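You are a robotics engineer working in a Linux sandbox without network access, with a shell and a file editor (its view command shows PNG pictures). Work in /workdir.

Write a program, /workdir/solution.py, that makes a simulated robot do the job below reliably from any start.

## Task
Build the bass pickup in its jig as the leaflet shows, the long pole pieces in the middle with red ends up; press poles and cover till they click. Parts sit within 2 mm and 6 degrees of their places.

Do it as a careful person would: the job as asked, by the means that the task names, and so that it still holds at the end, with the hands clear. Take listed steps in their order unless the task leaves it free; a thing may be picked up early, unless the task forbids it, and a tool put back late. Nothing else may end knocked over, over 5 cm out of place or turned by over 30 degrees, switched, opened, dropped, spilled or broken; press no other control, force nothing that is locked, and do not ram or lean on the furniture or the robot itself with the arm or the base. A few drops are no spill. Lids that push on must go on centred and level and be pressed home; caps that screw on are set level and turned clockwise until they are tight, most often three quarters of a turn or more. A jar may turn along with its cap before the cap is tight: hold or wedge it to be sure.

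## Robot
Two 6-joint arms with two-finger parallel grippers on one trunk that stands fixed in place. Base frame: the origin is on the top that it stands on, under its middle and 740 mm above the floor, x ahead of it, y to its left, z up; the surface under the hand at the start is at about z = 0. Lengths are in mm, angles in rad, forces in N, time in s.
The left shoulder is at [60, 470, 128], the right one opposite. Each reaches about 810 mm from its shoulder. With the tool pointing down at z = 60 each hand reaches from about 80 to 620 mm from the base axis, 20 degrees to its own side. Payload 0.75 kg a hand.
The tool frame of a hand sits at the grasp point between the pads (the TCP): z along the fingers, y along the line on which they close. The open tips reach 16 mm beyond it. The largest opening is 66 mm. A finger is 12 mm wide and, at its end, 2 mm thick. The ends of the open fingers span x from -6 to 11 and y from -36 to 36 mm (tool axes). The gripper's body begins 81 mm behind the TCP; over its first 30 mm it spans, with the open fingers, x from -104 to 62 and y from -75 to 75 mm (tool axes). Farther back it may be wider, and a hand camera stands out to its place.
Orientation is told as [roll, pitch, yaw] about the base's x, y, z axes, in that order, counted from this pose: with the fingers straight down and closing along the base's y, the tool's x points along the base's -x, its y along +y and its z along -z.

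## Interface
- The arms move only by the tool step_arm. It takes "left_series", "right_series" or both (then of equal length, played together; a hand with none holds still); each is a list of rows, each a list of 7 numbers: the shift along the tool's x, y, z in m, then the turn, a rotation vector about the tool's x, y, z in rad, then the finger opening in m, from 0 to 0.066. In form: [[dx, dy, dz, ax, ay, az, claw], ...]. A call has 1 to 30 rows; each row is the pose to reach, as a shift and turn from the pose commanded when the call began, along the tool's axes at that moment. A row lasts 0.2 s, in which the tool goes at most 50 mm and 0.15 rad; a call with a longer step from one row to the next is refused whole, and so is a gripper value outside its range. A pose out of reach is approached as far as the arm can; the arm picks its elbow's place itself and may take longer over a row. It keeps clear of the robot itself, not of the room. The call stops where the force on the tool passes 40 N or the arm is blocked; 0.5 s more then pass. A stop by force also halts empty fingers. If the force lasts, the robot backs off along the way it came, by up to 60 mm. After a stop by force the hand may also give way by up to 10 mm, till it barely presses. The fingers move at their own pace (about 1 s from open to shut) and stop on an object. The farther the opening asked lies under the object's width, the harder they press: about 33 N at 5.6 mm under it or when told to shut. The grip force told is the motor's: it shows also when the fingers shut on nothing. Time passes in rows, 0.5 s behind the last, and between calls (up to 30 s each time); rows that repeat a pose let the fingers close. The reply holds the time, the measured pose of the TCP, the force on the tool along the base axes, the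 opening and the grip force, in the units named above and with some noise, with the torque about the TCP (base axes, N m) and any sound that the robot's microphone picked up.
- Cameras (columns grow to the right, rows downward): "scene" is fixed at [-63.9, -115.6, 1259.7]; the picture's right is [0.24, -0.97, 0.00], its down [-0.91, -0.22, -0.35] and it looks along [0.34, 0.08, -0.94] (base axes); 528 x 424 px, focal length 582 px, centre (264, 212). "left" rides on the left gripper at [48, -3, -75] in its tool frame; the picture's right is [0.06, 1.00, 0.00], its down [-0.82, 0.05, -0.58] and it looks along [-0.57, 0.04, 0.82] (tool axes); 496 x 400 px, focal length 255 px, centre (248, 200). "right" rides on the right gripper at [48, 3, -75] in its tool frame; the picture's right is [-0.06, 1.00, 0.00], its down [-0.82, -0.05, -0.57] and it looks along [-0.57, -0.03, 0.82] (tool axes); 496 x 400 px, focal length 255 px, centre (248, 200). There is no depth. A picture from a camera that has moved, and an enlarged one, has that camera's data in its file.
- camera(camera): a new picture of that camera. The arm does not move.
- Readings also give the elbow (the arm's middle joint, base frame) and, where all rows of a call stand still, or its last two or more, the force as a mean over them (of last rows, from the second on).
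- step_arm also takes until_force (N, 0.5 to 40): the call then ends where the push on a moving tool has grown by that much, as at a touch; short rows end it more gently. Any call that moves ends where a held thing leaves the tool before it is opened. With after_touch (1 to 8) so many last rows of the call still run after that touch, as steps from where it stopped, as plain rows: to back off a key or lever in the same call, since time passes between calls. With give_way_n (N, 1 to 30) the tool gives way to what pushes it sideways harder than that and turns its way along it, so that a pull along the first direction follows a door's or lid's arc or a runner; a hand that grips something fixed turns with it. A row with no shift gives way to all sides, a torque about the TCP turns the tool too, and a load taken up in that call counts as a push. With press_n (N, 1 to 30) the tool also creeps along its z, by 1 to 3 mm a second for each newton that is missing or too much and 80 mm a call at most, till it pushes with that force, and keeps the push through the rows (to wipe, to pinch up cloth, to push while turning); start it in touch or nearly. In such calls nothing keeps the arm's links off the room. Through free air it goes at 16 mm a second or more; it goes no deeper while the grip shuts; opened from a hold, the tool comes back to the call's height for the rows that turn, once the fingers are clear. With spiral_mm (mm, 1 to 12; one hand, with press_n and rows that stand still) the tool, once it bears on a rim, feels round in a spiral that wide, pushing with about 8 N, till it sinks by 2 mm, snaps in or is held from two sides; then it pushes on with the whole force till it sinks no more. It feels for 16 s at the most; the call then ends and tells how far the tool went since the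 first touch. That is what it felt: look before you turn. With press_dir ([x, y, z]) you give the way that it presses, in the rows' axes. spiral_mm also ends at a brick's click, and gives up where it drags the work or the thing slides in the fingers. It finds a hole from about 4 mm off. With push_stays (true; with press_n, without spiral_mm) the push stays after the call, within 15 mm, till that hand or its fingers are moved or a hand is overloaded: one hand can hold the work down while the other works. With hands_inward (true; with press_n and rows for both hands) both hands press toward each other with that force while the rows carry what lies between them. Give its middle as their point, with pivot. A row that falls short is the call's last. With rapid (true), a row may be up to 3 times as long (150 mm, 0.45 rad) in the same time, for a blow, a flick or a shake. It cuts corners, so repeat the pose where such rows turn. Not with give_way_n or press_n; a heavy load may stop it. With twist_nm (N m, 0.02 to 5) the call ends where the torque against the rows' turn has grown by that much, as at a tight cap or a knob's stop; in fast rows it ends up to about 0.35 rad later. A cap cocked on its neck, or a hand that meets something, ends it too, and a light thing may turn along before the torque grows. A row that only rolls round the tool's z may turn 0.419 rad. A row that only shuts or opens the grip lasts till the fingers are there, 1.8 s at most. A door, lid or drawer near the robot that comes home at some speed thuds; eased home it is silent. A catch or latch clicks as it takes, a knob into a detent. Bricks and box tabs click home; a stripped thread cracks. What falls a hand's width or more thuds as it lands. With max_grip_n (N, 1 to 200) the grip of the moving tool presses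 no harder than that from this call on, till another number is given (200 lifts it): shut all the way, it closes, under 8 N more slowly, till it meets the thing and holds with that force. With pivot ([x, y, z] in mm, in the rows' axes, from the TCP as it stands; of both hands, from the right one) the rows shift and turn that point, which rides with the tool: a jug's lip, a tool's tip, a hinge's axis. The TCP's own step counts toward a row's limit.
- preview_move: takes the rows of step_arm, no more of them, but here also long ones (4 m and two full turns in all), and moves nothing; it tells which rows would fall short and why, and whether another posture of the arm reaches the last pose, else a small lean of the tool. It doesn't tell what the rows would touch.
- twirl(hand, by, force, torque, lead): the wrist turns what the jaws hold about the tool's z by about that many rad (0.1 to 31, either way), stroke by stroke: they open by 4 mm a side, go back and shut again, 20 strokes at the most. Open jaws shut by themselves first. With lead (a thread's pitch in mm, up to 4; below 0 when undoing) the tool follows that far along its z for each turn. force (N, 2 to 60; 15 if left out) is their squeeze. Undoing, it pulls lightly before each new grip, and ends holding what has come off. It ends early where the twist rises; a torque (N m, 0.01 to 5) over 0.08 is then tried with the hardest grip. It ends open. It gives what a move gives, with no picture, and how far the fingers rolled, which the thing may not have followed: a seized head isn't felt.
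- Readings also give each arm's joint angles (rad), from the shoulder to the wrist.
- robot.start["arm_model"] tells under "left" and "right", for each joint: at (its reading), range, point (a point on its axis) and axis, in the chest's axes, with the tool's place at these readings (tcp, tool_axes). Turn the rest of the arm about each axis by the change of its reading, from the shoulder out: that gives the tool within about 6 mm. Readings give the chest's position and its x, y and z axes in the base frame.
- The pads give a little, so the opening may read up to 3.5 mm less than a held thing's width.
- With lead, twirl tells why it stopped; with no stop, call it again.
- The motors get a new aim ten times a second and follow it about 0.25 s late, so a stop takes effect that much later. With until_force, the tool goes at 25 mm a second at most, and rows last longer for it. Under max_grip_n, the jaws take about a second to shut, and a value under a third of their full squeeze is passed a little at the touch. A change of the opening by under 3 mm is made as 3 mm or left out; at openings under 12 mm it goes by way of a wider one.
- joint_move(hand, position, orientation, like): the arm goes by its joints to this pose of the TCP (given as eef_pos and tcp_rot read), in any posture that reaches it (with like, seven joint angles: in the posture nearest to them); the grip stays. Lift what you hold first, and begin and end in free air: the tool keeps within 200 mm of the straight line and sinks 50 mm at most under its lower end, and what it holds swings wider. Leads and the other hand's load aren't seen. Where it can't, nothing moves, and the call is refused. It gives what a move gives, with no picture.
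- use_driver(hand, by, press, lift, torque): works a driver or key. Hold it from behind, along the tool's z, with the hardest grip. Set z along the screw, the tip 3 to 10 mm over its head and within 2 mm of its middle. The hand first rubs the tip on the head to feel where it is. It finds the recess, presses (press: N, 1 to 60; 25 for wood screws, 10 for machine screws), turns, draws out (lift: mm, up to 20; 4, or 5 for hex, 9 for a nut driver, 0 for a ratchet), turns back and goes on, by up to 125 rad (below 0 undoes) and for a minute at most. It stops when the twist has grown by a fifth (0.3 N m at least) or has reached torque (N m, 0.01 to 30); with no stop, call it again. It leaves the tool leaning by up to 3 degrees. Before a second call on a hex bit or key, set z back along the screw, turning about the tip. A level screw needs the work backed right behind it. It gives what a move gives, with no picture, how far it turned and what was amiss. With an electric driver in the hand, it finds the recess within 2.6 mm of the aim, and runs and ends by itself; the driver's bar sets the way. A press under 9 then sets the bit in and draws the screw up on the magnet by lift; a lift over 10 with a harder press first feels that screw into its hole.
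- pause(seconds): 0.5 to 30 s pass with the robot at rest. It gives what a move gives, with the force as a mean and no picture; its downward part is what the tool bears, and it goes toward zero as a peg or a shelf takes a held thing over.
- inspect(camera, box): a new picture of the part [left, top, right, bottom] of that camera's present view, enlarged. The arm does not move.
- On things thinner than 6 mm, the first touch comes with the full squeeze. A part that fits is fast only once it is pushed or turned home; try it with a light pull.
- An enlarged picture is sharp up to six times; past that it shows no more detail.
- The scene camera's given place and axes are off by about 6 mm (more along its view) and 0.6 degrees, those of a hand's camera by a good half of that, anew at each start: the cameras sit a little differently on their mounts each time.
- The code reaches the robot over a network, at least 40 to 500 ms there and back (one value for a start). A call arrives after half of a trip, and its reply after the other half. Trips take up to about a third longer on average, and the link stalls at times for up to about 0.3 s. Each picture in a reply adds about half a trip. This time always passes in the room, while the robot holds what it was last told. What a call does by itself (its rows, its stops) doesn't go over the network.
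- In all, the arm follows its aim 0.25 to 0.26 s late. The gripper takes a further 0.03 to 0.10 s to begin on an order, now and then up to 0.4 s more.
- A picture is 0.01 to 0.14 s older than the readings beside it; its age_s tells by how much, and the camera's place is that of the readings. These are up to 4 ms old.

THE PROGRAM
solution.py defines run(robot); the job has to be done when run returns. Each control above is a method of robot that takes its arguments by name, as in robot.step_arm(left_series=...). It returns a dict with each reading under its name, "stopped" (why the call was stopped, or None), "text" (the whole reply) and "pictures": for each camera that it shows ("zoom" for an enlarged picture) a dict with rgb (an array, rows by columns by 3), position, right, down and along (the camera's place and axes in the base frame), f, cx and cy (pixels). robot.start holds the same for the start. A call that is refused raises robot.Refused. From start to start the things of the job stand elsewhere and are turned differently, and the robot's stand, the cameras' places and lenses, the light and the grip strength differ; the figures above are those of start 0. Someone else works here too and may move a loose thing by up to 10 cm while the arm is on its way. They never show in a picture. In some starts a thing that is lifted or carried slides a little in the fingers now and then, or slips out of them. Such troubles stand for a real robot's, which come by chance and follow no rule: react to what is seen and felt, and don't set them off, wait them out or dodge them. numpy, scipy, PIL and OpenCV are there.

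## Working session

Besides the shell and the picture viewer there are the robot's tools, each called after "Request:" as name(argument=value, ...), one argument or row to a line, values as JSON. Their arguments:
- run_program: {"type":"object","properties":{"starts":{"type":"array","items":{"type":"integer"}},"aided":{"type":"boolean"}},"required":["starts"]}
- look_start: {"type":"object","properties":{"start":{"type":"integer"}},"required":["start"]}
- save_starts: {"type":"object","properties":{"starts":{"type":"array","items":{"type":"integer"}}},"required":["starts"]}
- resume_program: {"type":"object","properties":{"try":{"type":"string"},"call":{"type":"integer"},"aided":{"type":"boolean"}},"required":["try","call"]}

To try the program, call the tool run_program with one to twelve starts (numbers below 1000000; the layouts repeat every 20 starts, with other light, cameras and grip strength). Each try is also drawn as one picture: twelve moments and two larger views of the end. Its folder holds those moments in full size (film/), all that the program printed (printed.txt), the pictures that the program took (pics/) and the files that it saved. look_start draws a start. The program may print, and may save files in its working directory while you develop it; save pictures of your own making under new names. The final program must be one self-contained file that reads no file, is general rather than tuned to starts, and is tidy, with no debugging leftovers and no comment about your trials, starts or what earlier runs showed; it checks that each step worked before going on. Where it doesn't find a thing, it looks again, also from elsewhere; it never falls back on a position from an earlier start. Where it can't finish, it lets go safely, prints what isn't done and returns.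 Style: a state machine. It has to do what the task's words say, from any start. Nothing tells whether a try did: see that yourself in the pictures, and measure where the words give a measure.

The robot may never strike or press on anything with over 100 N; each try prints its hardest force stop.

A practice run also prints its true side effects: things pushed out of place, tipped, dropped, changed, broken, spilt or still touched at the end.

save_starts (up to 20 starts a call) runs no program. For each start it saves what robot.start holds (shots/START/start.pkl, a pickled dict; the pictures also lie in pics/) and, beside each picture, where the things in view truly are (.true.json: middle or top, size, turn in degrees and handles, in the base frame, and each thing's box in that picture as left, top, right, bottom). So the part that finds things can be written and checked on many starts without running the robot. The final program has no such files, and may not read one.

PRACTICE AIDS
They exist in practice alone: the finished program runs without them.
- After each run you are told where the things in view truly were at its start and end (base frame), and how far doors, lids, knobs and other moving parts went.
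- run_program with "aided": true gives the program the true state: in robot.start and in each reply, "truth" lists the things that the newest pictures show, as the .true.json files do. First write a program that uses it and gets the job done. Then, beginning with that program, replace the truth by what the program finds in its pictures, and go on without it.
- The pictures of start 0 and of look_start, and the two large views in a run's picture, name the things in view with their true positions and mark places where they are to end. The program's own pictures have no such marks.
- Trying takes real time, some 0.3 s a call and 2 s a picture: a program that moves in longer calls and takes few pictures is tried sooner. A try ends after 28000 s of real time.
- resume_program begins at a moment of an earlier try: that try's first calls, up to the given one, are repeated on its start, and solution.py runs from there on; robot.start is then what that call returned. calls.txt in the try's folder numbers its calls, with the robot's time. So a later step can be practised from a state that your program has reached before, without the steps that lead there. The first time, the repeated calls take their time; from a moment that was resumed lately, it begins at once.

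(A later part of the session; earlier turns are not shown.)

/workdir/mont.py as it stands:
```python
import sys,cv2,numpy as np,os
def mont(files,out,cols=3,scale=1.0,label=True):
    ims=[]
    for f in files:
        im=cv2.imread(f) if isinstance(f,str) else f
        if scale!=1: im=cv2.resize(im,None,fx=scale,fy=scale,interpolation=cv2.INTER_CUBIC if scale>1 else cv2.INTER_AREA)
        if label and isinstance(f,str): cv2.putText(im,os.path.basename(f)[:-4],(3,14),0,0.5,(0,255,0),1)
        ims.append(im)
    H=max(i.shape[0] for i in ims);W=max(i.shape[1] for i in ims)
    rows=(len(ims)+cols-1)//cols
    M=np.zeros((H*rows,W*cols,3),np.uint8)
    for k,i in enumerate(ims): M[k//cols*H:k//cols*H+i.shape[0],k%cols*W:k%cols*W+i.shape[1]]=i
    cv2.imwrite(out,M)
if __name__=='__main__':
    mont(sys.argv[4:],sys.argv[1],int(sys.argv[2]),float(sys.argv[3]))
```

```bash
cd /workdir && cat src/d_hand.py
```

```text
class Chain:
    """An arm's kinematics, from the model that the robot gives."""

    def __init__(self, start, side):
        model = start["arm_model"][side]
        chest = Pose(orthonormal(np.array(start["chest axes"]).T), start["chest position"])
        self.used = [i for i, axis in enumerate(model["axis"]) if np.linalg.norm(axis) > 0.5]
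        self.home = np.array(model["at"])[self.used]
        self.range = np.array(model["range"])[self.used]
        self.points = chest(np.array(model["point"])[self.used])
        self.axes = unit(np.array(model["axis"])[self.used]) @ chest.R.T
        self.tool = chest @ Pose(orthonormal(np.array(model["tool_axes"]).T), model["tcp"])

    def forward(self, q):
        pose, axes, points = Pose(), [], []
        turns = Rotation.from_rotvec(self.axes * (q - self.home)[:, None]).as_matrix()
        for axis, point, R in zip(self.axes, self.points, turns):
            axes.append(pose.R @ axis)
            points.append(pose(point))
            pose = pose @ Pose(R, point - R @ point)
        pose = pose @ self.tool
        return pose, np.vstack([np.cross(axes, pose.p - np.array(points)).T, np.transpose(axes)])

    def inverse(self, goal, q):
        """Joint angles for a pose, sought from q on, and whether they meet it."""
        q, weights = np.array(q, float), np.array([1, 1, 1, 200, 200, 200.0])
        for _ in range(60):
            pose, J = self.forward(q)
            miss = np.r_[goal.p - pose.p, turn_of(goal.R @ pose.R.T)] * weights
            if np.linalg.norm(miss) < 1e-3:
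                return q, True
            J = J * weights[:, None]
            step = np.linalg.solve(J.T @ J + 4 * np.eye(6), J.T @ miss)
            q += step * min(1, 0.35 / np.abs(step).max())
        return q, False


class Way:
    """The path on which a point of the tool comes down to its place at a goal pose.

    The last stretch follows axis.  Above it the path slants, which keeps the joints
    turning one way, out of their play.
    """

    def __init__(self, hand, goal, point, axis=UP, straight=0.0):
        self.goal, self.point, self.straight = goal, point, straight
        self.axis, self.out = axis / axis[2], hand.outward(goal(point))
        self.slant = 0.2 * self.out + 0.1 * np.cross(UP, self.out)

    def at(self, height):
        return self.goal(self.point) + height * self.axis + max(height - self.straight, 0) * self.slant


class Hand:
    """An arm with its camera.  pose is where the tool truly is, as far as is known."""

    def __init__(self, robot, side):
        self.robot, self.side = robot, side
        self.chain = Chain(robot.start, side)
        self.shoulder = self.chain.points[0]
        self.lens = robot.start["pictures"][side]
        self.given_mount = self.chain.tool.inverse() @ given_pose(self.lens)
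        self.mount = self.given_mount
        self.offsets, self.base, self.fixed_at = np.zeros(6), np.zeros(3), np.zeros(6)
        self.doubt = np.diag([0.04] * 6 + [15.0, 15.0, 4.0]) ** 2
        self.opening = OPEN
        self.clicks = 0
        self.take(robot.start)
        self.command = Pose(DOWN_POSE, self.reading.p)

    # Readings

    def take(self, reply):
        self.reply = reply
        self.gap = reply[self.side + "_finger_gap"]
        self.force = np.array(reply[self.side + "_ft_force"])
        self.clicks += bool(re.search(r"heard:.*(snap|click)", reply.get("text", "")))
        self.q = np.array(reply[self.side + "_joint angles"])[self.chain.used]
        axes = Rotation.from_euler("xyz", reply[self.side + "_tcp_rot"]).as_matrix()
        self.read(Pose(axes @ DOWN_POSE, reply[self.side + "_eef_pos"]))

    def read(self, reading):
        self.reading = reading
        self.q = self.chain.inverse(reading, self.q)[0]
        self.pose = self.chain.forward(self.q + self.offsets)[0].shifted(self.base)

    def correct(self, pose):
        """Takes this as the tool's true pose.

        A Kalman filter puts the difference down to the joints' offsets and the arm's base.
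        """
        self.doubt += (np.linalg.norm(self.q - self.fixed_at) + 0.3) * np.diag([0.002] * 6 + [1.0] * 3) ** 2
        self.fixed_at = self.q.copy()
        for _ in range(3):
            H = np.hstack([self.chain.forward(self.q + self.offsets)[1], np.eye(6, 3)])
            gain = self.doubt @ H.T @ np.linalg.inv(H @ self.doubt @ H.T)
            change = gain @ np.r_[pose.p - self.pose.p, turn_of(pose.R @ self.pose.R.T)]
            self.offsets, self.base = self.offsets + change[:6], self.base + change[6:]
            self.read(self.reading)
        self.doubt -= gain @ H @ self.doubt

    # Reach

    def outward(self, point):
        return unit((point - self.shoulder) * [1, 1, 0])

    def swing(self, pose):
        """The tool's yaw, counted on from straight out of the shoulder."""
        out = heading(self.outward(pose.p))
        return out + wrap(heading(np.cross(pose.R[:, 1], UP)) - out)

    def solve(self, goal):
        """The true joint angles at a goal, or None where it is out of reach."""
        round_by = heading(self.outward(goal.p)) - heading(self.outward(self.chain.tool.p))
        seed = np.array([self.chain.home[0], 0.4, 1.2, 0.0, 1.2, self.chain.home[5]])
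        seed[0] += round_by * np.sign(self.chain.axes[0, 2])
        seed[5] += (self.swing(goal) - round_by) * np.sign(self.chain.axes[5, 2])
        q, met = self.chain.inverse(goal.shifted(-self.base), seed)
        inside = np.all(np.abs(q - self.offsets - self.chain.range.mean(1))
                        < np.ptp(self.chain.range, axis=1) / 2 - 0.08)
        return q if met and inside else None

    def reaches(self, goal, above=55.0):
        spare = 8 * self.outward(goal.p)
        return all(self.solve(goal.shifted(spare + z * UP)) is not None for z in (0, above))

    # Moves

    def play(self, path, **options):
        """Commands a list of poses, one a row.  Tells whether it ran to its end."""
        back = self.command.inverse()
        rows = [[float(x) for x in (*back(pose.p) / 1000, *turn_of(back.R @ pose.R).round(7),
                                    self.opening / 1000)] for pose in path]
        self.take(self.robot.step_arm(**{self.side + "_series": rows}, **options))
        self.command = self.reading if self.reply["stopped"] else path[-1]
        return not self.reply["stopped"]

    def travel(self, end, step=30.0, rest=0, **options):
        start = self.command
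        yaw = (self.swing(end) - self.swing(start)) * UP
        tilt, shift = turn_of(end.R @ (turn(yaw) @ start.R).T), end.p - start.p
        angle = np.linalg.norm(yaw) + np.linalg.norm(tilt)
        count = int(np.ceil(max(np.linalg.norm(shift) / step, angle / 0.14, 1)))
        path = [Pose(turn(s * tilt) @ turn(s * yaw) @ start.R, start.p + s * shift)
                for s in np.arange(1, count + 1) / count] + [end] * rest
        return all(self.play(path[k:k + 30], **options) for k in range(0, len(path), 30))

    def shift(self, by, **options):
        return self.travel(self.command.shifted(by), **options)

    def go(self, goal, **options):
        """Moves to within a centimetre or so of a true pose."""
        q = self.solve(goal)
        if q is None:
            aim = Pose(self.reading.R @ self.pose.R.T @ goal.R, goal.p + self.reading.p - self.pose.p)
        else:
            aim = self.chain.forward(q - self.offsets)[0]
        return self.travel(aim.shifted(SAG * UP), **options)

    def grip(self, opening, **options):
        self.opening = opening
        self.play([self.command] * 2, **options)

    def miss(self, way):
        """How far the point is beside its way, and how high on it."""
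        height = (self.pose(way.point) - way.at(0))[2]
        return self.pose(way.point) - way.at(height), height

    def askew(self, way):
        return np.linalg.norm(turn_of(way.goal.R @ self.pose.R.T))

    def hover(self, way, height):
        """Comes to about that height on a way, from well above, so that the descent is steady."""
        self.go(way.goal.shifted(way.at(height + 46) - way.at(0)))
        self.lower(way, height + 12, 11.0)
        self.lower(way, height + 1, 4.5)

    def lower(self, way, height, step=2.5, give=None):
        """Steers down a way to that height in short steps.  Tells whether it got there.

        It gives up where the tool stays behind its command: by more than it ever does in
        free air or, in a descent that is already steady, by give mm more than at first.
        """
        lags = [self.reading.p[2] - self.command.p[2]]
        for _ in range(40):
            aside, above = self.miss(way)
            if above < height + 0.2 * step:
                return True
            if lags[-1] > (FREE_LAG if give is None else np.percentile(lags, 25) + give):
                break
            drop = min(step, above - height + 0.3)
            move = way.at(above - drop) - way.at(above) - STEERING * aside
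            twist = np.eye(3)
            if above > 14 and self.askew(way) > 0.012:
                twist = turn(STEERING * turn_of(way.goal.R @ self.pose.R.T))
            arm = self.pose.R @ way.point
            if not self.travel(Pose(twist @ self.command.R, self.command.p + move + arm - twist @ arm)):
                break
            lags.append(self.reading.p[2] - self.command.p[2])
        return False

    def push(self, way, newtons):
        """Presses about that much harder, straight down at the way's point."""
        force = -newtons * UP
        torque = self.chain.forward(self.q)[1].T @ np.r_[force, np.cross(self.reading.R @ way.point, force)]
        aims = self.chain.inverse(self.command, self.q)[0] + torque / STIFFNESS
        return self.play([self.chain.forward(aims)[0]])

    def lift(self, height, straight=0.0):
        """Takes up the joints' play and raises the tool, the first stretch dead straight."""
        start = self.pose.p.copy()
        self.play([self.chain.forward(self.q - RISING)[0]])
        for _ in range(int(straight)):
            moved = self.pose.p - start
            if moved[2] > straight:
                break
            self.shift(3 * UP - 0.7 * moved * [1, 1, 0])
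        self.shift((start + height * UP - self.pose.p) * [0.7, 0.7, 1], step=15)

    # Pictures

    def look(self, point=None, zoom=1.0):
        """A picture, enlarged round a point if one is given."""
        if point is None:
            picture = self.robot.camera(camera=self.side)["pictures"][self.side]
        else:
            camera = View(self.lens, self.pose @ self.mount)
            size = np.round(camera.size / zoom)
            corner = np.round(np.clip(camera.project(point) - size / 2, 0, camera.size - size))
            frame = [int(x) for x in (*corner, *(corner + size))]
            picture = self.robot.inspect(camera=self.side, box=frame)["pictures"]["zoom"]
        self.read(given_pose(picture) @ self.given_mount.inverse())
        view = View(picture, self.pose @ self.mount)
        for finger in finger_bodies(self.gap):
            view.hide(self.pose(finger))
        return view

    def face(self, point, distance, yaw=None, lean=-0.15):
        """Goes where the camera has the point in its free view, leaning as little as it can."""
        yaw = heading(self.outward(point)) if yaw is None else yaw
        for lean in np.arange(lean, 0.9, 0.07):
            axes = tool_axes(yaw, lean)
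            goal = Pose(axes, point - axes @ (self.mount.p + distance * FREE_VIEW))
            if self.reaches(goal, 10):
                return self.go(goal, rest=2)
        return False

    def find_own_camera(self):
        """Sets the camera's place on the hand from how it sees the open fingertips."""
        view = self.look(self.pose(TIP), 2)
        view.pose, view.hidden = self.given_mount, 0 * view.hidden
        shift, met = camera_shift(view, self.gap)
        if met > 0.7:
            self.mount = self.given_mount.shifted(shift)
        return met > 0.7
```

```bash
cd /workdir && cat src/e_job.py; cat dbg.py dbgrun.py lib.py build.sh
```

```text
class Trouble(Exception):
    """A step can't be done."""


def lean_of(held):
    """The lean of the tool at which a held thing stands upright."""
    return float(np.arctan2(-held.R[0, 2], -held.R[2, 2]))


def beside(block, points):
    """How far points of the board's frame are from a block, seen from above (inside: under 0)."""
    return np.max(np.abs(np.asarray(points)[..., :2] - block[0]) - block[1], -1)


def ground(point):
    """The height of what lies under a point of the board's frame."""
    return next((block[2] for block in BLOCKS if beside(block, point) < 0), 0.0)


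def tool_at(axes, tip):
    return Pose(axes, tip - axes @ TIP)


class Job:
    """The assembly as a state machine: each state is a method that gives the next one."""

    def __init__(self, robot):
        self.left, self.right = Hand(robot, "left"), Hand(robot, "right")
        self.hand = self.left
        self.board = self.lean = None
        self.built = []
        self.tries = {}
        self.part = self.place = None
        self.found = self.hold = self.held = None
        self.clicks = 0

    # Shared steps

    def attempt(self, what, limit):
        key = (what, len(self.built))
        self.tries[key] = self.tries.get(key, 0) + 1
        if self.tries[key] > limit:
            raise Trouble(f"too many tries to {what}")
        return self.tries[key] - 1

    def park(self, hand):
        side = np.sign(hand.shoulder[1])
        hand.go(Pose(tool_axes(-side * 0.3), [290, side * 330, 240]))

    def use(self, hand):
        """Makes this the hand at work and takes the other out of its way."""
        if hand is not self.hand:
            self.rise(self.hand, 150)
            self.park(self.hand)
        self.hand = hand
        return hand

    def rise(self, hand, z):
        if hand.pose.p[2] < z - 15:
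            hand.go(hand.pose.shifted((z - hand.pose.p[2] + 8) * UP))

    def landmarks(self, eye):
        """The edges that the baseplate shows to an eye, if that is near and high enough."""
        filled = [place[:2] for _, place in self.built]
        edges = plate_edges(eye, [hole for hole in HOLES if hole not in filled])
        clear = eye[2] - PLATE_Z > 0.5 * np.hypot(*eye[:2])
        return edges if clear else [(edge[:0], colour) for edge, colour in edges]

    def screen(self, view, hand, placed=False):
        """Marks what is hidden by the parts in the jig and in the hand."""
        for part, place in self.built + [(self.part, self.place)] * placed:
            view.hide(self.board(part.body + place))
        if self.held is not None and hand is self.hand:
            view.hide((hand.pose @ self.held)(self.part.body))

    def lock(self, hand, point=None, zoom=1.0, placed=False):
        """Looks, and corrects the hand's pose by the baseplate and the mat.  Gives the view or None."""
        view = hand.look(point, zoom)
        self.screen(view, hand, placed)
        pose = track_board(view, self.board, self.landmarks)
        if pose is None:
            return None
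        old = hand.pose
        hand.correct(self.board @ pose.inverse() @ hand.pose)
        view.pose = hand.pose @ hand.mount
        if np.linalg.norm(hand.pose.p - old.p) > 3: print(' fix', hand.side, hand.pose.p - old.p, note())
        return view

    def sight_board(self, hand, around):
        """Seeks the baseplate from several places.  Gives the board's pose as the hand has it."""
        for aside in ([0, 0, 0], [-70, 70, 0], [-70, -70, 0], [50, -90, 0], [50, 90, 0]):
            if hand.face(around + aside, 270):
                view = hand.look()
                self.screen(view, hand)
                pose = find_board(view, around, self.landmarks)
                if pose is not None:
                    return pose
        raise Trouble("the baseplate isn't in sight")

    def settle_in(self, hand, around):
        """Ties a hand and its camera to the board; the first hand sets the board's frame."""
        self.use(hand)
        side = np.sign(hand.shoulder[1])
        for aside in ([-30, 120, 0], [40, 170, 0], [-80, 200, 0]):
            hand.face(around + np.multiply(aside, [1, side, 1]), 220, lean=0.0)
            if hand.find_own_camera():
                break
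        pose = self.sight_board(hand, around)
        if self.board is None:
            arm = turn(pose.yaw * UP) @ pose.inverse()(hand.pose.p)
            self.board = level(pose.yaw, (hand.pose.p - arm) * [1, 1, 0])
        hand.correct(self.board @ pose.inverse() @ hand.pose)
        for spot, distance in (([0, 0], 190), ([-50, 50], 200), ([0, 90], 200), ([60, 110], 200)):
            hand.face(self.board([spot[0], side * spot[1], MAT_Z]), distance)
            self.lock(hand)

    def inward(self, hand):
        """The yaw at which a hand works over the jig: across it from its own side."""
        return self.board.yaw - np.sign(hand.shoulder[1]) * np.pi / 2

    def room(self, tool, opening):
        """How much room the open fingers and the palm have at a pose."""
        tool = self.board.inverse() @ tool
        outer, corner, _, far, root = FINGER
        tips = [tip + s * (back - tip) for s in (0, 0.5, 1)
                for tip, back in ((corner, outer), (far + [0, 1.6, 0], root + [0, 6, 0]))]
        fingers = tool(np.vstack([(tips + np.array([0, opening / 2, 0])) * [1, s, 1] for s in (1, -1)]))
        gaps = [np.maximum(beside(block, fingers), 2 * (fingers[:, 2] - block[2])) for block in BLOCKS[:3]]
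        palm = tool(PALM)
        return min(np.min(gaps), np.min(LEAFLET[0] + LEAFLET[1] * palm[:, 2] - palm[:, 0]) / 3)

    def way_home(self, hand, held, aside=0.0):
        """The way on which a held part comes down to where it first meets its place."""
        axes = tool_axes(self.inward(hand), lean_of(held))
        if isinstance(self.part, Slab):
            yaw = self.board.yaw + np.pi * round(((axes @ held.R @ self.board.R.T)[0, 0] < 0))
            axes = turn(yaw * UP) @ held.R.T
        mouth = self.board(self.place + self.part.stroke * UP + aside)
        return Way(hand, Pose(axes, mouth - axes @ held.p), held.p)

    def fits_home(self, hand, held):
        """Whether the part can be put in its place as it is held."""
        tip, lean = held.inverse()(TIP), lean_of(held)
        if isinstance(self.part, Pole):
            sound = tip[2] > 9.0 and tip[2] < self.part.height - 2 and np.hypot(*tip[:2]) < 6
        else:
            sound = tip[2] > 2.5 and tip[2] < self.part.height and abs(tip[1]) < 36
        return sound and -0.3 < lean < 0.8 and hand.reaches(self.way_home(hand, held).goal, 30)

    def holds(self):
        """Whether the fingers still have the part.  If so, it is sighted in them."""
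        hand, part = self.hand, self.part
        if abs(hand.gap + 1.2 - part.width) > 2.8:
            return False
        for zoom in (part.zoom, part.zoom * 0.8 + 0.5):
            start = hand.pose @ self.held
            view = hand.look(start(part.top / 2), zoom)
            pose = part.in_hand(view, hand.pose @ self.held, hand.pose.R[:, 1])
            if pose is not None:
                held = hand.pose.inverse() @ pose
                if np.linalg.norm(held.p - self.held.p) > 0.7: print('  slid', held.p - self.held.p, round(np.degrees(lean_of(held) - lean_of(self.held)), 1), note())
                self.held = held
                return True
        return False

    def release(self, clearance):
        self.held = None
        self.hand.grip(min(self.part.width + 2 * clearance, OPEN))
        self.hand.lift(45, straight=6)

    def sight_placed(self):
        """How high the part stands over its place, or None where it isn't there."""
        hand, part, home = self.hand, self.part, self.board @ Pose(p=self.place)
        pose = part.in_place(hand.look(home(part.top), part.zoom), home)
        if pose is None:
            return None
        off = home.inverse()(pose(part.top)) - part.top
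        print(' placed', off, 'tilt %.1f' % np.degrees(pose.tilt), note())
        self.found = pose
        return off[2] if np.hypot(*off[:2]) < 2 else None

    # States

    def locate(self):
        self.settle_in(self.right, np.array([340.0, -50.0, PLATE_Z]))
        self.settle_in(self.left, self.board(PLATE_Z * UP))
        far = [self.board([*hole, 52]) for hole in HOLES]
        for self.lean in np.arange(0.3, 0.9, 0.02):
            axes = tool_axes(self.inward(self.left), self.lean - 0.1)
            if all(self.left.reaches(Pose(axes, p)) for p in far):
                return self.next_part
        raise Trouble("the baseplate is out of reach")

    def next_part(self):
        if len(self.built) == len(PLAN):
            return None
        self.part, self.place = PLAN[len(self.built)]
        print('PART', len(self.built), self.part.name, note())
        return self.find

    def find(self):
        self.attempt(f"find a {self.part.name}", 8)
        self.left.opening = self.right.opening = OPEN
        self.rise(self.hand, 110)
        return self.find_pole if isinstance(self.part, Pole) else self.find_slab

    def find_pole(self):
        hand, part = self.use(self.left), self.part
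        for spot in ([30, 180], [0, 215], [80, 150]):
            hand.face(self.board([*spot, MAT_Z]), 240, self.inward(hand) + 0.4)
            view = self.lock(hand) or hand.look()
            things = []
            for pixel, red, area in small_things(view, 30):
                top = view.on_plane(pixel, MAT_Z + part.height - 1)
                if beside(JIG, self.board.inverse()(top)) > 0 and (red > 0.8) == part.red:
                    things.append((np.linalg.norm(top - self.board([*spot, 0])) + abs(area - 80), top))
            for _, top in sorted(things, key=lambda thing: thing[0])[:8]:
                self.found = part.standing(hand.look(top, 6), top - (part.height - 1) * UP, 3.5)
                if self.found is not None:
                    return self.choose_hold
        raise Trouble(f"no {part.name} is in sight")

    def find_slab(self):
        hand, part = self.use(self.right), self.part
        for spot in sorted(SURVEY, key=lambda spot: (spot[0] > 0) == (part is COVER)):
            hand.face(self.board([*spot, MAT_Z]), 330, self.board.yaw)
            view = self.lock(hand) or hand.look()
            for guess in part.sightings(view, MAT_Z + part.height, 3):
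                if beside(JIG, self.board.inverse()(guess.p)) > -10:
                    self.found = part.near(hand.look(guess(part.top), 3.2), guess)
                    if self.found is not None and -12 < self.found.p[2] < 40 and self.found.tilt < 0.6:
                        return self.choose_hold
        raise Trouble(f"no {part.name} is in sight")

    def holds_to_try(self):
        """Poses of the tool in the found part's frame, each with its cost."""
        part = self.part
        if isinstance(part, Pole):
            axes = tool_axes(self.inward(self.left), self.lean)
            return [(0.0, tool_at(axes, POLE_GRIP * UP))]
        return [(10 * lean + abs(along) / 8, tool_at(tool_axes(yaw, lean), part.top + [0, along, -part.bite]))
                for yaw in (np.pi / 2, -np.pi / 2) for lean in (0.0, 0.15, 0.3, self.lean)
                for along in (0.0, 19.0, -19.0)]

    def choose_hold(self):
        opening, choices = self.part.width + 2 * self.part.clearance, []
        for cost, hold in self.holds_to_try():
            tool = self.found @ hold
            cramped = 3 * max(4 - self.room(tool, opening), 0)
            for hand in (self.left, self.right):
                twisted = abs(hand.swing(tool) - heading(hand.outward(tool.p)))
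                choices.append((cost + cramped + twisted / 2, hand, hold))
        for cost, hand, hold in sorted(choices, key=lambda choice: choice[0]):
            if hand.reaches(self.found @ hold) and self.fits_home(hand, hold.inverse()):
                print(' hold', hand.side, 'cost %.1f' % cost, 'lean %.2f' % lean_of(hold.inverse()), hold(TIP), 'at', self.board.inverse()(self.found.p), 'tilt %.1f' % np.degrees(self.found.tilt))
                self.use(hand)
                self.hold = hold
                return self.take
        raise Trouble(f"the {self.part.name} is out of reach")

    def way_to(self, pose):
        if isinstance(self.part, Pole):
            return Way(self.hand, pose @ self.hold, TIP)
        return Way(self.hand, pose @ self.hold, TIP, pose.R[:, 2], self.part.bite)

    def take(self):
        self.attempt(f"take a {self.part.name}", 12)
        hand, part = self.hand, self.part
        hand.opening = min(part.width + 2 * part.clearance, OPEN)
        hand.hover(self.way_to(self.found), 32)
        pose = part.near(hand.look(self.found(0.8 * part.top), part.zoom), self.found)
        if pose is None:
            return self.find
        self.found, way = pose, self.way_to(pose)
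        if np.linalg.norm(hand.miss(way)[0]) > 6 or hand.askew(way) > 0.08:
            print('  again', hand.miss(way), hand.askew(way))
            return self.take
        if not hand.lower(way, 0.3, 3.5) and hand.miss(way)[1] > 2:
            hand.lift(50)
            return self.find
        print(' grasp', hand.miss(way)[0], '%.1f' % hand.miss(way)[1], note())
        hand.grip(0.0)
        self.held = Pose(self.hold.R.T, hand.pose.inverse()(pose.p) * [1, 0, 1])
        hand.lift(58, straight=11)
        return self.carry if self.holds() else self.let_go

    def carry(self):
        self.attempt(f"carry a {self.part.name}", 20)
        hand = self.hand
        if not self.fits_home(hand, self.held):
            return self.let_go
        hand.hover(self.way_home(hand, self.held), 27 if isinstance(self.part, Pole) else 22)
        locked = self.lock(hand)
        if not self.holds():
            return self.let_go
        way = self.way_home(hand, self.held)
        print(' hover', hand.miss(way)[0], '%.1f askew %.3f' % (hand.miss(way)[1], hand.askew(way)), note())
        near = np.linalg.norm(hand.miss(way)[0]) < 4.5 and hand.miss(way)[1] > 16 and hand.askew(way) < 0.05
        return self.insert if locked and near else self.carry

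    def insert(self):
        hand, part = self.hand, self.part
        missed = self.attempt(f"put a {part.name} in", 12)
        hand.lower(self.way_home(hand, self.held), 15 if isinstance(part, Pole) else 11)
        self.lock(hand, self.board([*self.place[:2], PLATE_Z]), 2 if isinstance(part, Pole) else 1)
        if not self.holds():
            return self.let_go
        way = self.way_home(hand, self.held, np.array(AIMS[missed % len(AIMS)]) - 0.3 * hand.outward(self.board.p))
        hand.lower(way, 2.5)
        aside = hand.miss(way)[0]
        print(' aim', aside[:2], '%.1f askew %.3f' % (hand.miss(way)[1], hand.askew(way)), end=' ')
        self.clicks = hand.clicks
        if np.linalg.norm(aside) < 0.9 and self.feel_in(way):
            self.release(2.6 if part is COIL else 5.0)
            return self.check
        print(' MISS', note())
        hand.lift(28, straight=max(-hand.miss(way)[1], 0))
        return self.carry if self.holds() else self.let_go

    def bear_down(self, way, limit):
        """Presses in steps till a click is heard or the force reaches limit(depth)."""
        hand = self.hand
        for _ in range(24):
            aside, above = hand.miss(way)
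            print('%.1f/%.0f' % (-above, hand.force[2]), end=' ')
            if hand.clicks > self.clicks or hand.force[2] > limit(-above) or np.linalg.norm(aside) > 3.5:
                break
            if not hand.push(way, 4.5 if hand.force[2] < 5 else 3.0):
                break
        print('CLICK' if hand.clicks > self.clicks else 'silent', hand.miss(way)[0][:2], hand.force, note())

    def feel_in(self, way):
        """Lowers the held part into its place.  Tells whether it is far enough in to be let go."""
        hand, part = self.hand, self.part
        entered = 2.2 if isinstance(part, Pole) else 7.0 if part is COIL else 9.0
        deepest = part.stroke + (-9.0 if part is COIL else 1.5)
        hand.lower(way, -min(deepest + 1.5, part.stroke - 1), 1.5, 4.0)
        eased = hand.command
        self.bear_down(way, lambda depth: -99 if depth > deepest else 9 if depth < entered else 24)
        depth, clicked = -hand.miss(way)[1], hand.clicks > self.clicks
        hand.travel(eased, step=12)
        if clicked or depth < entered or isinstance(part, Slab):
            return clicked or depth >= entered
        start = hand.pose @ self.held
        pose = part.in_hand(hand.look(start(part.top), part.zoom), start, hand.pose.R[:, 1], 10.0)
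        print('  top', pose and pose(part.top) - self.board(self.place + part.top))
        return pose is not None and pose(part.top)[2] < FLOOR_Z + part.height + 2.5

    def check(self):
        hand, part = self.hand, self.part
        self.lock(hand, placed=True)
        rise = self.sight_placed()
        if rise is None:
            raise Trouble("not there")
        clicked = hand.clicks > self.clicks
        if rise < 1.5 and (clicked or part is COIL):
            self.built.append((part, self.place))
            return self.next_part
        return self.press

    def press(self):
        hand, part = self.hand, self.part
        self.attempt(f"press a {part.name} home", 4)
        axes = tool_axes(self.inward(hand), self.lean if hand is self.left else 0.0)
        hand.opening = {COIL: 14.0, COVER: 44.0}.get(part, 0.0)
        point = FINGER[2] * [1, 0, 1] if hand is self.left else TIP
        way = Way(hand, Pose(axes, self.board(self.place + part.top) - axes @ point), point, straight=12)
        hand.hover(way, 25)
        self.lock(hand, placed=True)
        hand.lower(way, 0.0, 2.0, 4.0)
        eased = hand.command
        self.bear_down(way, lambda depth: -99 if depth > 3 else 12 if part is COIL else 33)
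        hand.travel(eased, step=12)
        hand.lift(45, straight=6)
        return self.check

    def let_go(self):
        raise Trouble("the part is lost")
import pickle, builtins, os, time as _time
LOG=[]; STATES=[]; CALLS=[0]; TAG=['']; JOB=[]
np.set_printoptions(precision=2,suppress=True,linewidth=190,legacy='1.25')
_out=open('dbg.txt','w')
def print(*a,**k): builtins.print(*a,**k,file=_out); _out.flush()
_look=Hand.look
def _l(self,point=None,zoom=1.0):
    v=_look(self,point,zoom); keep(v,self.side,self.pose,self.gap,self.reply['time']); return v
def keep(v,side,pose,gap,t):
    ok,j=cv2.imencode('.png',v.rgb.astype(np.uint8))
    LOG.append(dict(tag=TAG[0],side=side,png=j,f=v.f,cx=v.centre[0]+.5,cy=v.centre[1]+.5,cam=(v.pose.R,v.pose.p),tool=(pose.R,pose.p),gap=gap,t=t,job=freeze({k:x for k,x in vars(JOB[0]).items() if k not in('left','right','tries','hand')}) if JOB else None,board=None if not JOB or JOB[0].board is None else (JOB[0].board.R,JOB[0].board.p)))
Hand.look=_l
def tag(t): TAG[0]=t
def note(): return '#%d t%d'%(len(LOG),LOG[-1]['t'] if LOG else 0)
def dump(): pickle.dump(LOG,open('log.pkl','wb')); pickle.dump(STATES,open('states.pkl','wb'))
class Counted:
    def __init__(s,r): s._r=r; s.start=r.start; s.Refused=r.Refused
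    def __getattr__(s,n):
        f=getattr(s._r,n)
        def g(**k):
            CALLS[0]+=1
            return f(**k)
        return g
def freeze(o,top=False):
    if isinstance(o,Counted): return '__robot__'
    if isinstance(o,(Pole,Slab)): return '__part__'+{LONG:'LONG',SHORT:'SHORT',COIL:'COIL',COVER:'COVER'}[o]
    if isinstance(o,Hand) and not top: return '__hand__'+o.side
    if isinstance(o,dict): return {k:(freeze(v,k in('left','right')) if k not in('pictures','rgb') else None) for k,v in o.items()}
    if isinstance(o,list): return [freeze(v) for v in o]
    if isinstance(o,tuple): return tuple(freeze(v) for v in o)
    if type(o).__name__=='method': return '__method__'+o.__name__
    if hasattr(o,'__dict__') and type(o).__name__ in globals(): return {'__cls__':type(o).__name__,**freeze(vars(o))}
    return o
def thaw(o,robot):
    if isinstance(o,str) and o=='__robot__': return robot
    if isinstance(o,str) and o.startswith('__part__'): return globals()[o[8:]]
    if isinstance(o,dict):
        d={k:thaw(v,robot) for k,v in o.items() if k!='__cls__'}
        if '__cls__' in o:
            x=object.__new__(globals()[o['__cls__']]); vars(x).update(d); return x
        return d
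    if isinstance(o,list): return [thaw(v,robot) for v in o]
    if isinstance(o,tuple): return tuple(thaw(v,robot) for v in o)
    return o
def begin(robot):
    robot=Counted(robot)
    if robot.start['time']>0.5:
        name,calls,t,frozen=pickle.load(open('/workdir/resume.pkl','rb')); job=thaw(frozen,robot); CALLS[0]=calls
        for k,v in vars(job).items():
            if isinstance(v,str) and v.startswith('__hand__'): setattr(job,k,getattr(job,v[8:]))
            if isinstance(v,str) and v.startswith('__method__'): setattr(job,k,getattr(job,v[10:]))
        for h in (job.left,job.right): h.lens['rgb']=np.zeros((400,496,3),np.uint8)
        print('resumed',name,calls,t,robot.start['time'])
    else: job,name=Job(robot),'locate'
    job.robot=robot; JOB.append(job); return job,getattr(job,name)
def drive(job,state,until=lambda s:False):
    while state:
        tag(state.__name__); STATES.append((state.__name__,CALLS[0],max(job.left.reply['time'],job.right.reply['time']),freeze(job)))
        if until(state): return state
        state=state()
def guarded(f):
    try: f()
    except Trouble as t: print('TROUBLE',t,TAG,note())
    except Exception:
        import traceback; print(traceback.format_exc()); builtins.print('CRASH')
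    finally: dump()
MOVES=[]
_play=Hand.play
def _p(self,path,**o):
    r=_play(self,path,**o)
    MOVES.append(dict(tag=TAG[0],side=self.side,t=self.reply['time'],n=len(path),c=self.chain.inverse(self.command,self.q)[0],q=self.q.copy(),cmd=self.command.p.copy(),read=self.reading.p.copy(),pose=(self.pose.R,self.pose.p),f=self.force.copy(),m=np.array(self.reply[self.side+'_wrist_torque']),gap=self.gap,call=CALLS[0],pics=len(LOG)))
    return r
Hand.play=_p
_dump=dump
def dump(): _dump(); pickle.dump(MOVES,open('moves.pkl','wb'))
def run(robot):
    job,state=begin(robot)
    guarded(lambda: drive(job,state))
    for h in (job.left,job.right): job.rise(h,150); job.park(h)
import glob,pickle
for _f in sorted(glob.glob('/workdir/src/[a-y]_*.py')): exec(compile(open(_f).read(),_f,'exec'))
np.set_printoptions(precision=2,suppress=True,linewidth=170)
def load(path):
    L=pickle.load(open(path if path.endswith('.pkl') else path+'/log.pkl','rb'))
    for e in L:
        if 'png' in e: e['rgb']=cv2.imdecode(e['png'],1); e['board']=e['board'] and Pose(*e['board'])
        if 'rgb' in e: e['cam']=Pose(*e['cam']); e['tool']=Pose(*e['tool'])
    return L
def view_of(e,hide=True):
    v=View(e,e['cam'])
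    if hide:
        for B in finger_bodies(e['gap']): v.hide(e['tool'](B))
    return v
import mont
def draw(v,edges,pose=None,img=None,col=(0,255,0)):
    img=np.clip(v.rgb,0,255).astype(np.uint8).copy() if img is None else img
    for e in edges:
        e=e[0] if isinstance(e,tuple) else e
        P=e[:,:3] if pose is None else pose(e[:,:3])
        for u in v.project(P):
            if 0<=u[0]<img.shape[1]-1 and 0<=u[1]<img.shape[0]-1: img[int(round(u[1])),int(round(u[0]))]=col
    return img
def thawed(o):
    if isinstance(o,str) and o.startswith('__part__'): return globals()[o[8:]]
    if isinstance(o,dict):
        d={k:thawed(v) for k,v in o.items() if k!='__cls__'}
        if '__cls__' in o:
            x=object.__new__(globals()[o['__cls__']]); vars(x).update(d); return x
        return d
    if isinstance(o,(list,tuple)): return type(o)(thawed(v) for v in o)
    return o
def save(ims,cols=4,sc=1): mont.mont([im[...,::-1] for im in ims],'/workdir/tmp/m.png',cols,sc)
note=lambda:''
#!/bin/bash
# build.sh [experiment files]: solution.py = src parts + given files
cd /workdir
python3 - "$@" <<'P'
import glob,sys
fs=sorted(glob.glob('src/[a-y]_*.py'))+sys.argv[1:]
open('solution.py','w').write('\n\n'.join(open(f).read().rstrip('\n')+'\n' for f in fs))
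compile(open('solution.py').read(),'s','exec')
P
```

```bash
cd /workdir; cat t6.py show.py mv.py resume.py ed.py; ls runs | tail -30; cat runs/021_start0/dbg.txt runs/021_start10/dbg.txt; nproc
```

```text
from lib import *
import sys
ims=[]
for d in sorted(glob.glob('runs/0[12]*_start*')):
    if int(d[5:8])<16: continue
    L=load(d); S=thawed(pickle.load(open(d+'/states.pkl','rb'))[0][3]) if pickle.load(open(d+'/states.pkl','rb')) else None
    out=[]
    for i,e in enumerate(L[:14]):
        if 480<e['f']<540 and e['gap']>60 and e['tag'] in('locate',''):
            v=view_of(e,False); v.pose=e['tool'].inverse()@e['cam']
            sh,met=camera_shift(v,e['gap']); out.append('%d %s %s %.2f'%(i,e['side'][0],sh,met))
            if met<.8: ims.append(draw(v,[finger_edges(e['gap'])],Pose(p=-sh)))
    print(d[5:],' | '.join(out))
save(ims[:8],4,0.8)
from lib import *
import sys
L=load(sys.argv[1]); tags=sys.argv[2].split(',') if len(sys.argv)>2 and sys.argv[2]!='all' else None
cols=int(sys.argv[3]) if len(sys.argv)>3 else 4; sc=float(sys.argv[4]) if len(sys.argv)>4 else 1
sl=eval('slice(%s)'%sys.argv[5]) if len(sys.argv)>5 else slice(None)
ims=[]
for i,e in enumerate(L):
    if 'rgb' in e and (tags is None or e['tag'] in tags):
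        im=e['rgb'][...,::-1].copy(); cv2.putText(im,'%d %s %s t%d'%(i,e['side'][0],e['tag'],e['t']),(3,16),0,.6,(0,255,0),1); ims.append(im)
print(len(ims)); mont.mont(ims[sl],'tmp/m.png',cols,sc)
import pickle,sys,numpy as np
np.set_printoptions(precision=1,suppress=True,linewidth=190)
M=pickle.load(open(sys.argv[1]+'/moves.pkl','rb')); a,b=float(sys.argv[2]),float(sys.argv[3])
for m in M:
    if a<=m['t']<=b:
        R,p=m['pose']; print('%s %s t%.1f n%d'%(m['tag'][:6],m['side'][0],m['t'],m['n']),'cmd',m['cmd'],'rd-cmd',m['read']-m['cmd'],'tip',p+R@[2.6,0,16],'q-c',(m['q']-m['c'])*1000,'f',m['f'].round(0),'g%.1f'%m['gap'])
import pickle,sys
S=pickle.load(open(sys.argv[1]+'/states.pkl','rb'))
if len(sys.argv)<3: print(' '.join('%d:%s@%d'%(i,s[0],s[1]) for i,s in enumerate(S)))
else:
    s=S[int(sys.argv[2])]; pickle.dump(s,open('/workdir/resume.pkl','wb')); print(s[:3], [l for l in open(sys.argv[1]+'/calls.txt') if l.startswith('%d '%s[1])])
def rep(path,a,b,n=1):
    s=open('/workdir/'+path).read()
    assert s.count(a)>=1,('missing',path,a[:60])
    assert n!=1 or s.count(a)==1,('multiple',path,a[:60])
    open('/workdir/'+path,'w').write(s.replace(a,b))
def between(path,a,b,new):
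    s=open('/workdir/'+path).read(); i=s.index(a); j=s.index(b,i+1) if b else len(s)
    open('/workdir/'+path,'w').write(s[:i]+new+s[j:])
012_start8
013_start3
013_start8
014_start0
014_start3
015_start0
015_start8
016_start0
016_start10
016_start12
016_start14
016_start17
016_start18
016_start2
016_start5
017_start10
017_start14
017_start17
017_start18
017_start2
017_start5
018_start0
018_start10
018_start3
019_start0
019_start10
020_start0
020_start10
021_start0
021_start10
PART 0 long pole #12 t32
 hold left cost 6.3 lean 0.42 [ 0.   0.  13.5] at [ 34.94 172.89  12.07] tilt 0.1
 grasp [-0.03  0.44  0.  ] -0.0 #15 t45
  slid [ 0.64 -0.04 -0.28] -0.3 #16 t63
 hover [ 3.16 -2.12  0.  ] 25.0 askew 0.028 #18 t68
 aim [0.65 0.31] 2.7 askew 0.006 2.4/0 3.8/1 4.3/8 4.4/7 4.2/8 4.4/8 4.4/7 5.1/9 5.4/17 6.7/17 silent [-1.05  3.44] [ 3.5 -4.5 16.9] #20 t72
  held tally [[20, 20], [0, 16], [19, 19], [0, 0], [0, 0]] #21 t95
  top [-0.35 -2.09 -3.61]
 placed [-0.13  0.59  0.79] tilt 0.4 #23 t102
-9.2/1 -1.5/-2 -1.4/2 -1.1/2 silent [-2.1   3.49] [ 2.1 -4.6  2.4] #24 t107
 placed [ 0.03 -0.17  1.06] tilt 0.4 #26 t127
-6.9/0 -4.6/2 -3.0/2 -1.1/1 silent [-2.35  3.25] [-4.9  6.7  1.2] #27 t131
 placed [ 0.01 -0.22  0.53] tilt 0.4 #29 t152
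-8.6/1 -3.7/1 -1.5/1 silent [-2.83  3.3 ] [ 6.2 -8.   0.8] #30 t156
 placed [ 0.01 -0.2   0.45] tilt 0.5 #32 t175
-11.6/1 -9.6/1 -7.3/2 -6.2/2 -2.2/5 silent [-3.26  4.61] [ 2.6 -3.8  4.7] #33 t179
 placed [-0.17 -0.02  0.87] tilt 0.5 #35 t197
TROUBLE too many tries to press a long pole home ['press'] #35 t197
PART 0 long pole #14 t35
 hold left cost 5.6 lean 0.40 [ 0.   0.  13.5] at [ 35.18 172.92  12.11] tilt 0.1
 grasp [ 0.16 -0.62  0.  ] 0.4 #17 t46
  held tally [[4, 19], [7, 16], [0, 17], [0, 32], [12, 24]] #18 t63
  held tally [[3, 18], [9, 16], [0, 17], [0, 32], [13, 24]] #19 t63
TROUBLE the part is lost ['let_go'] #19 t63
2
```

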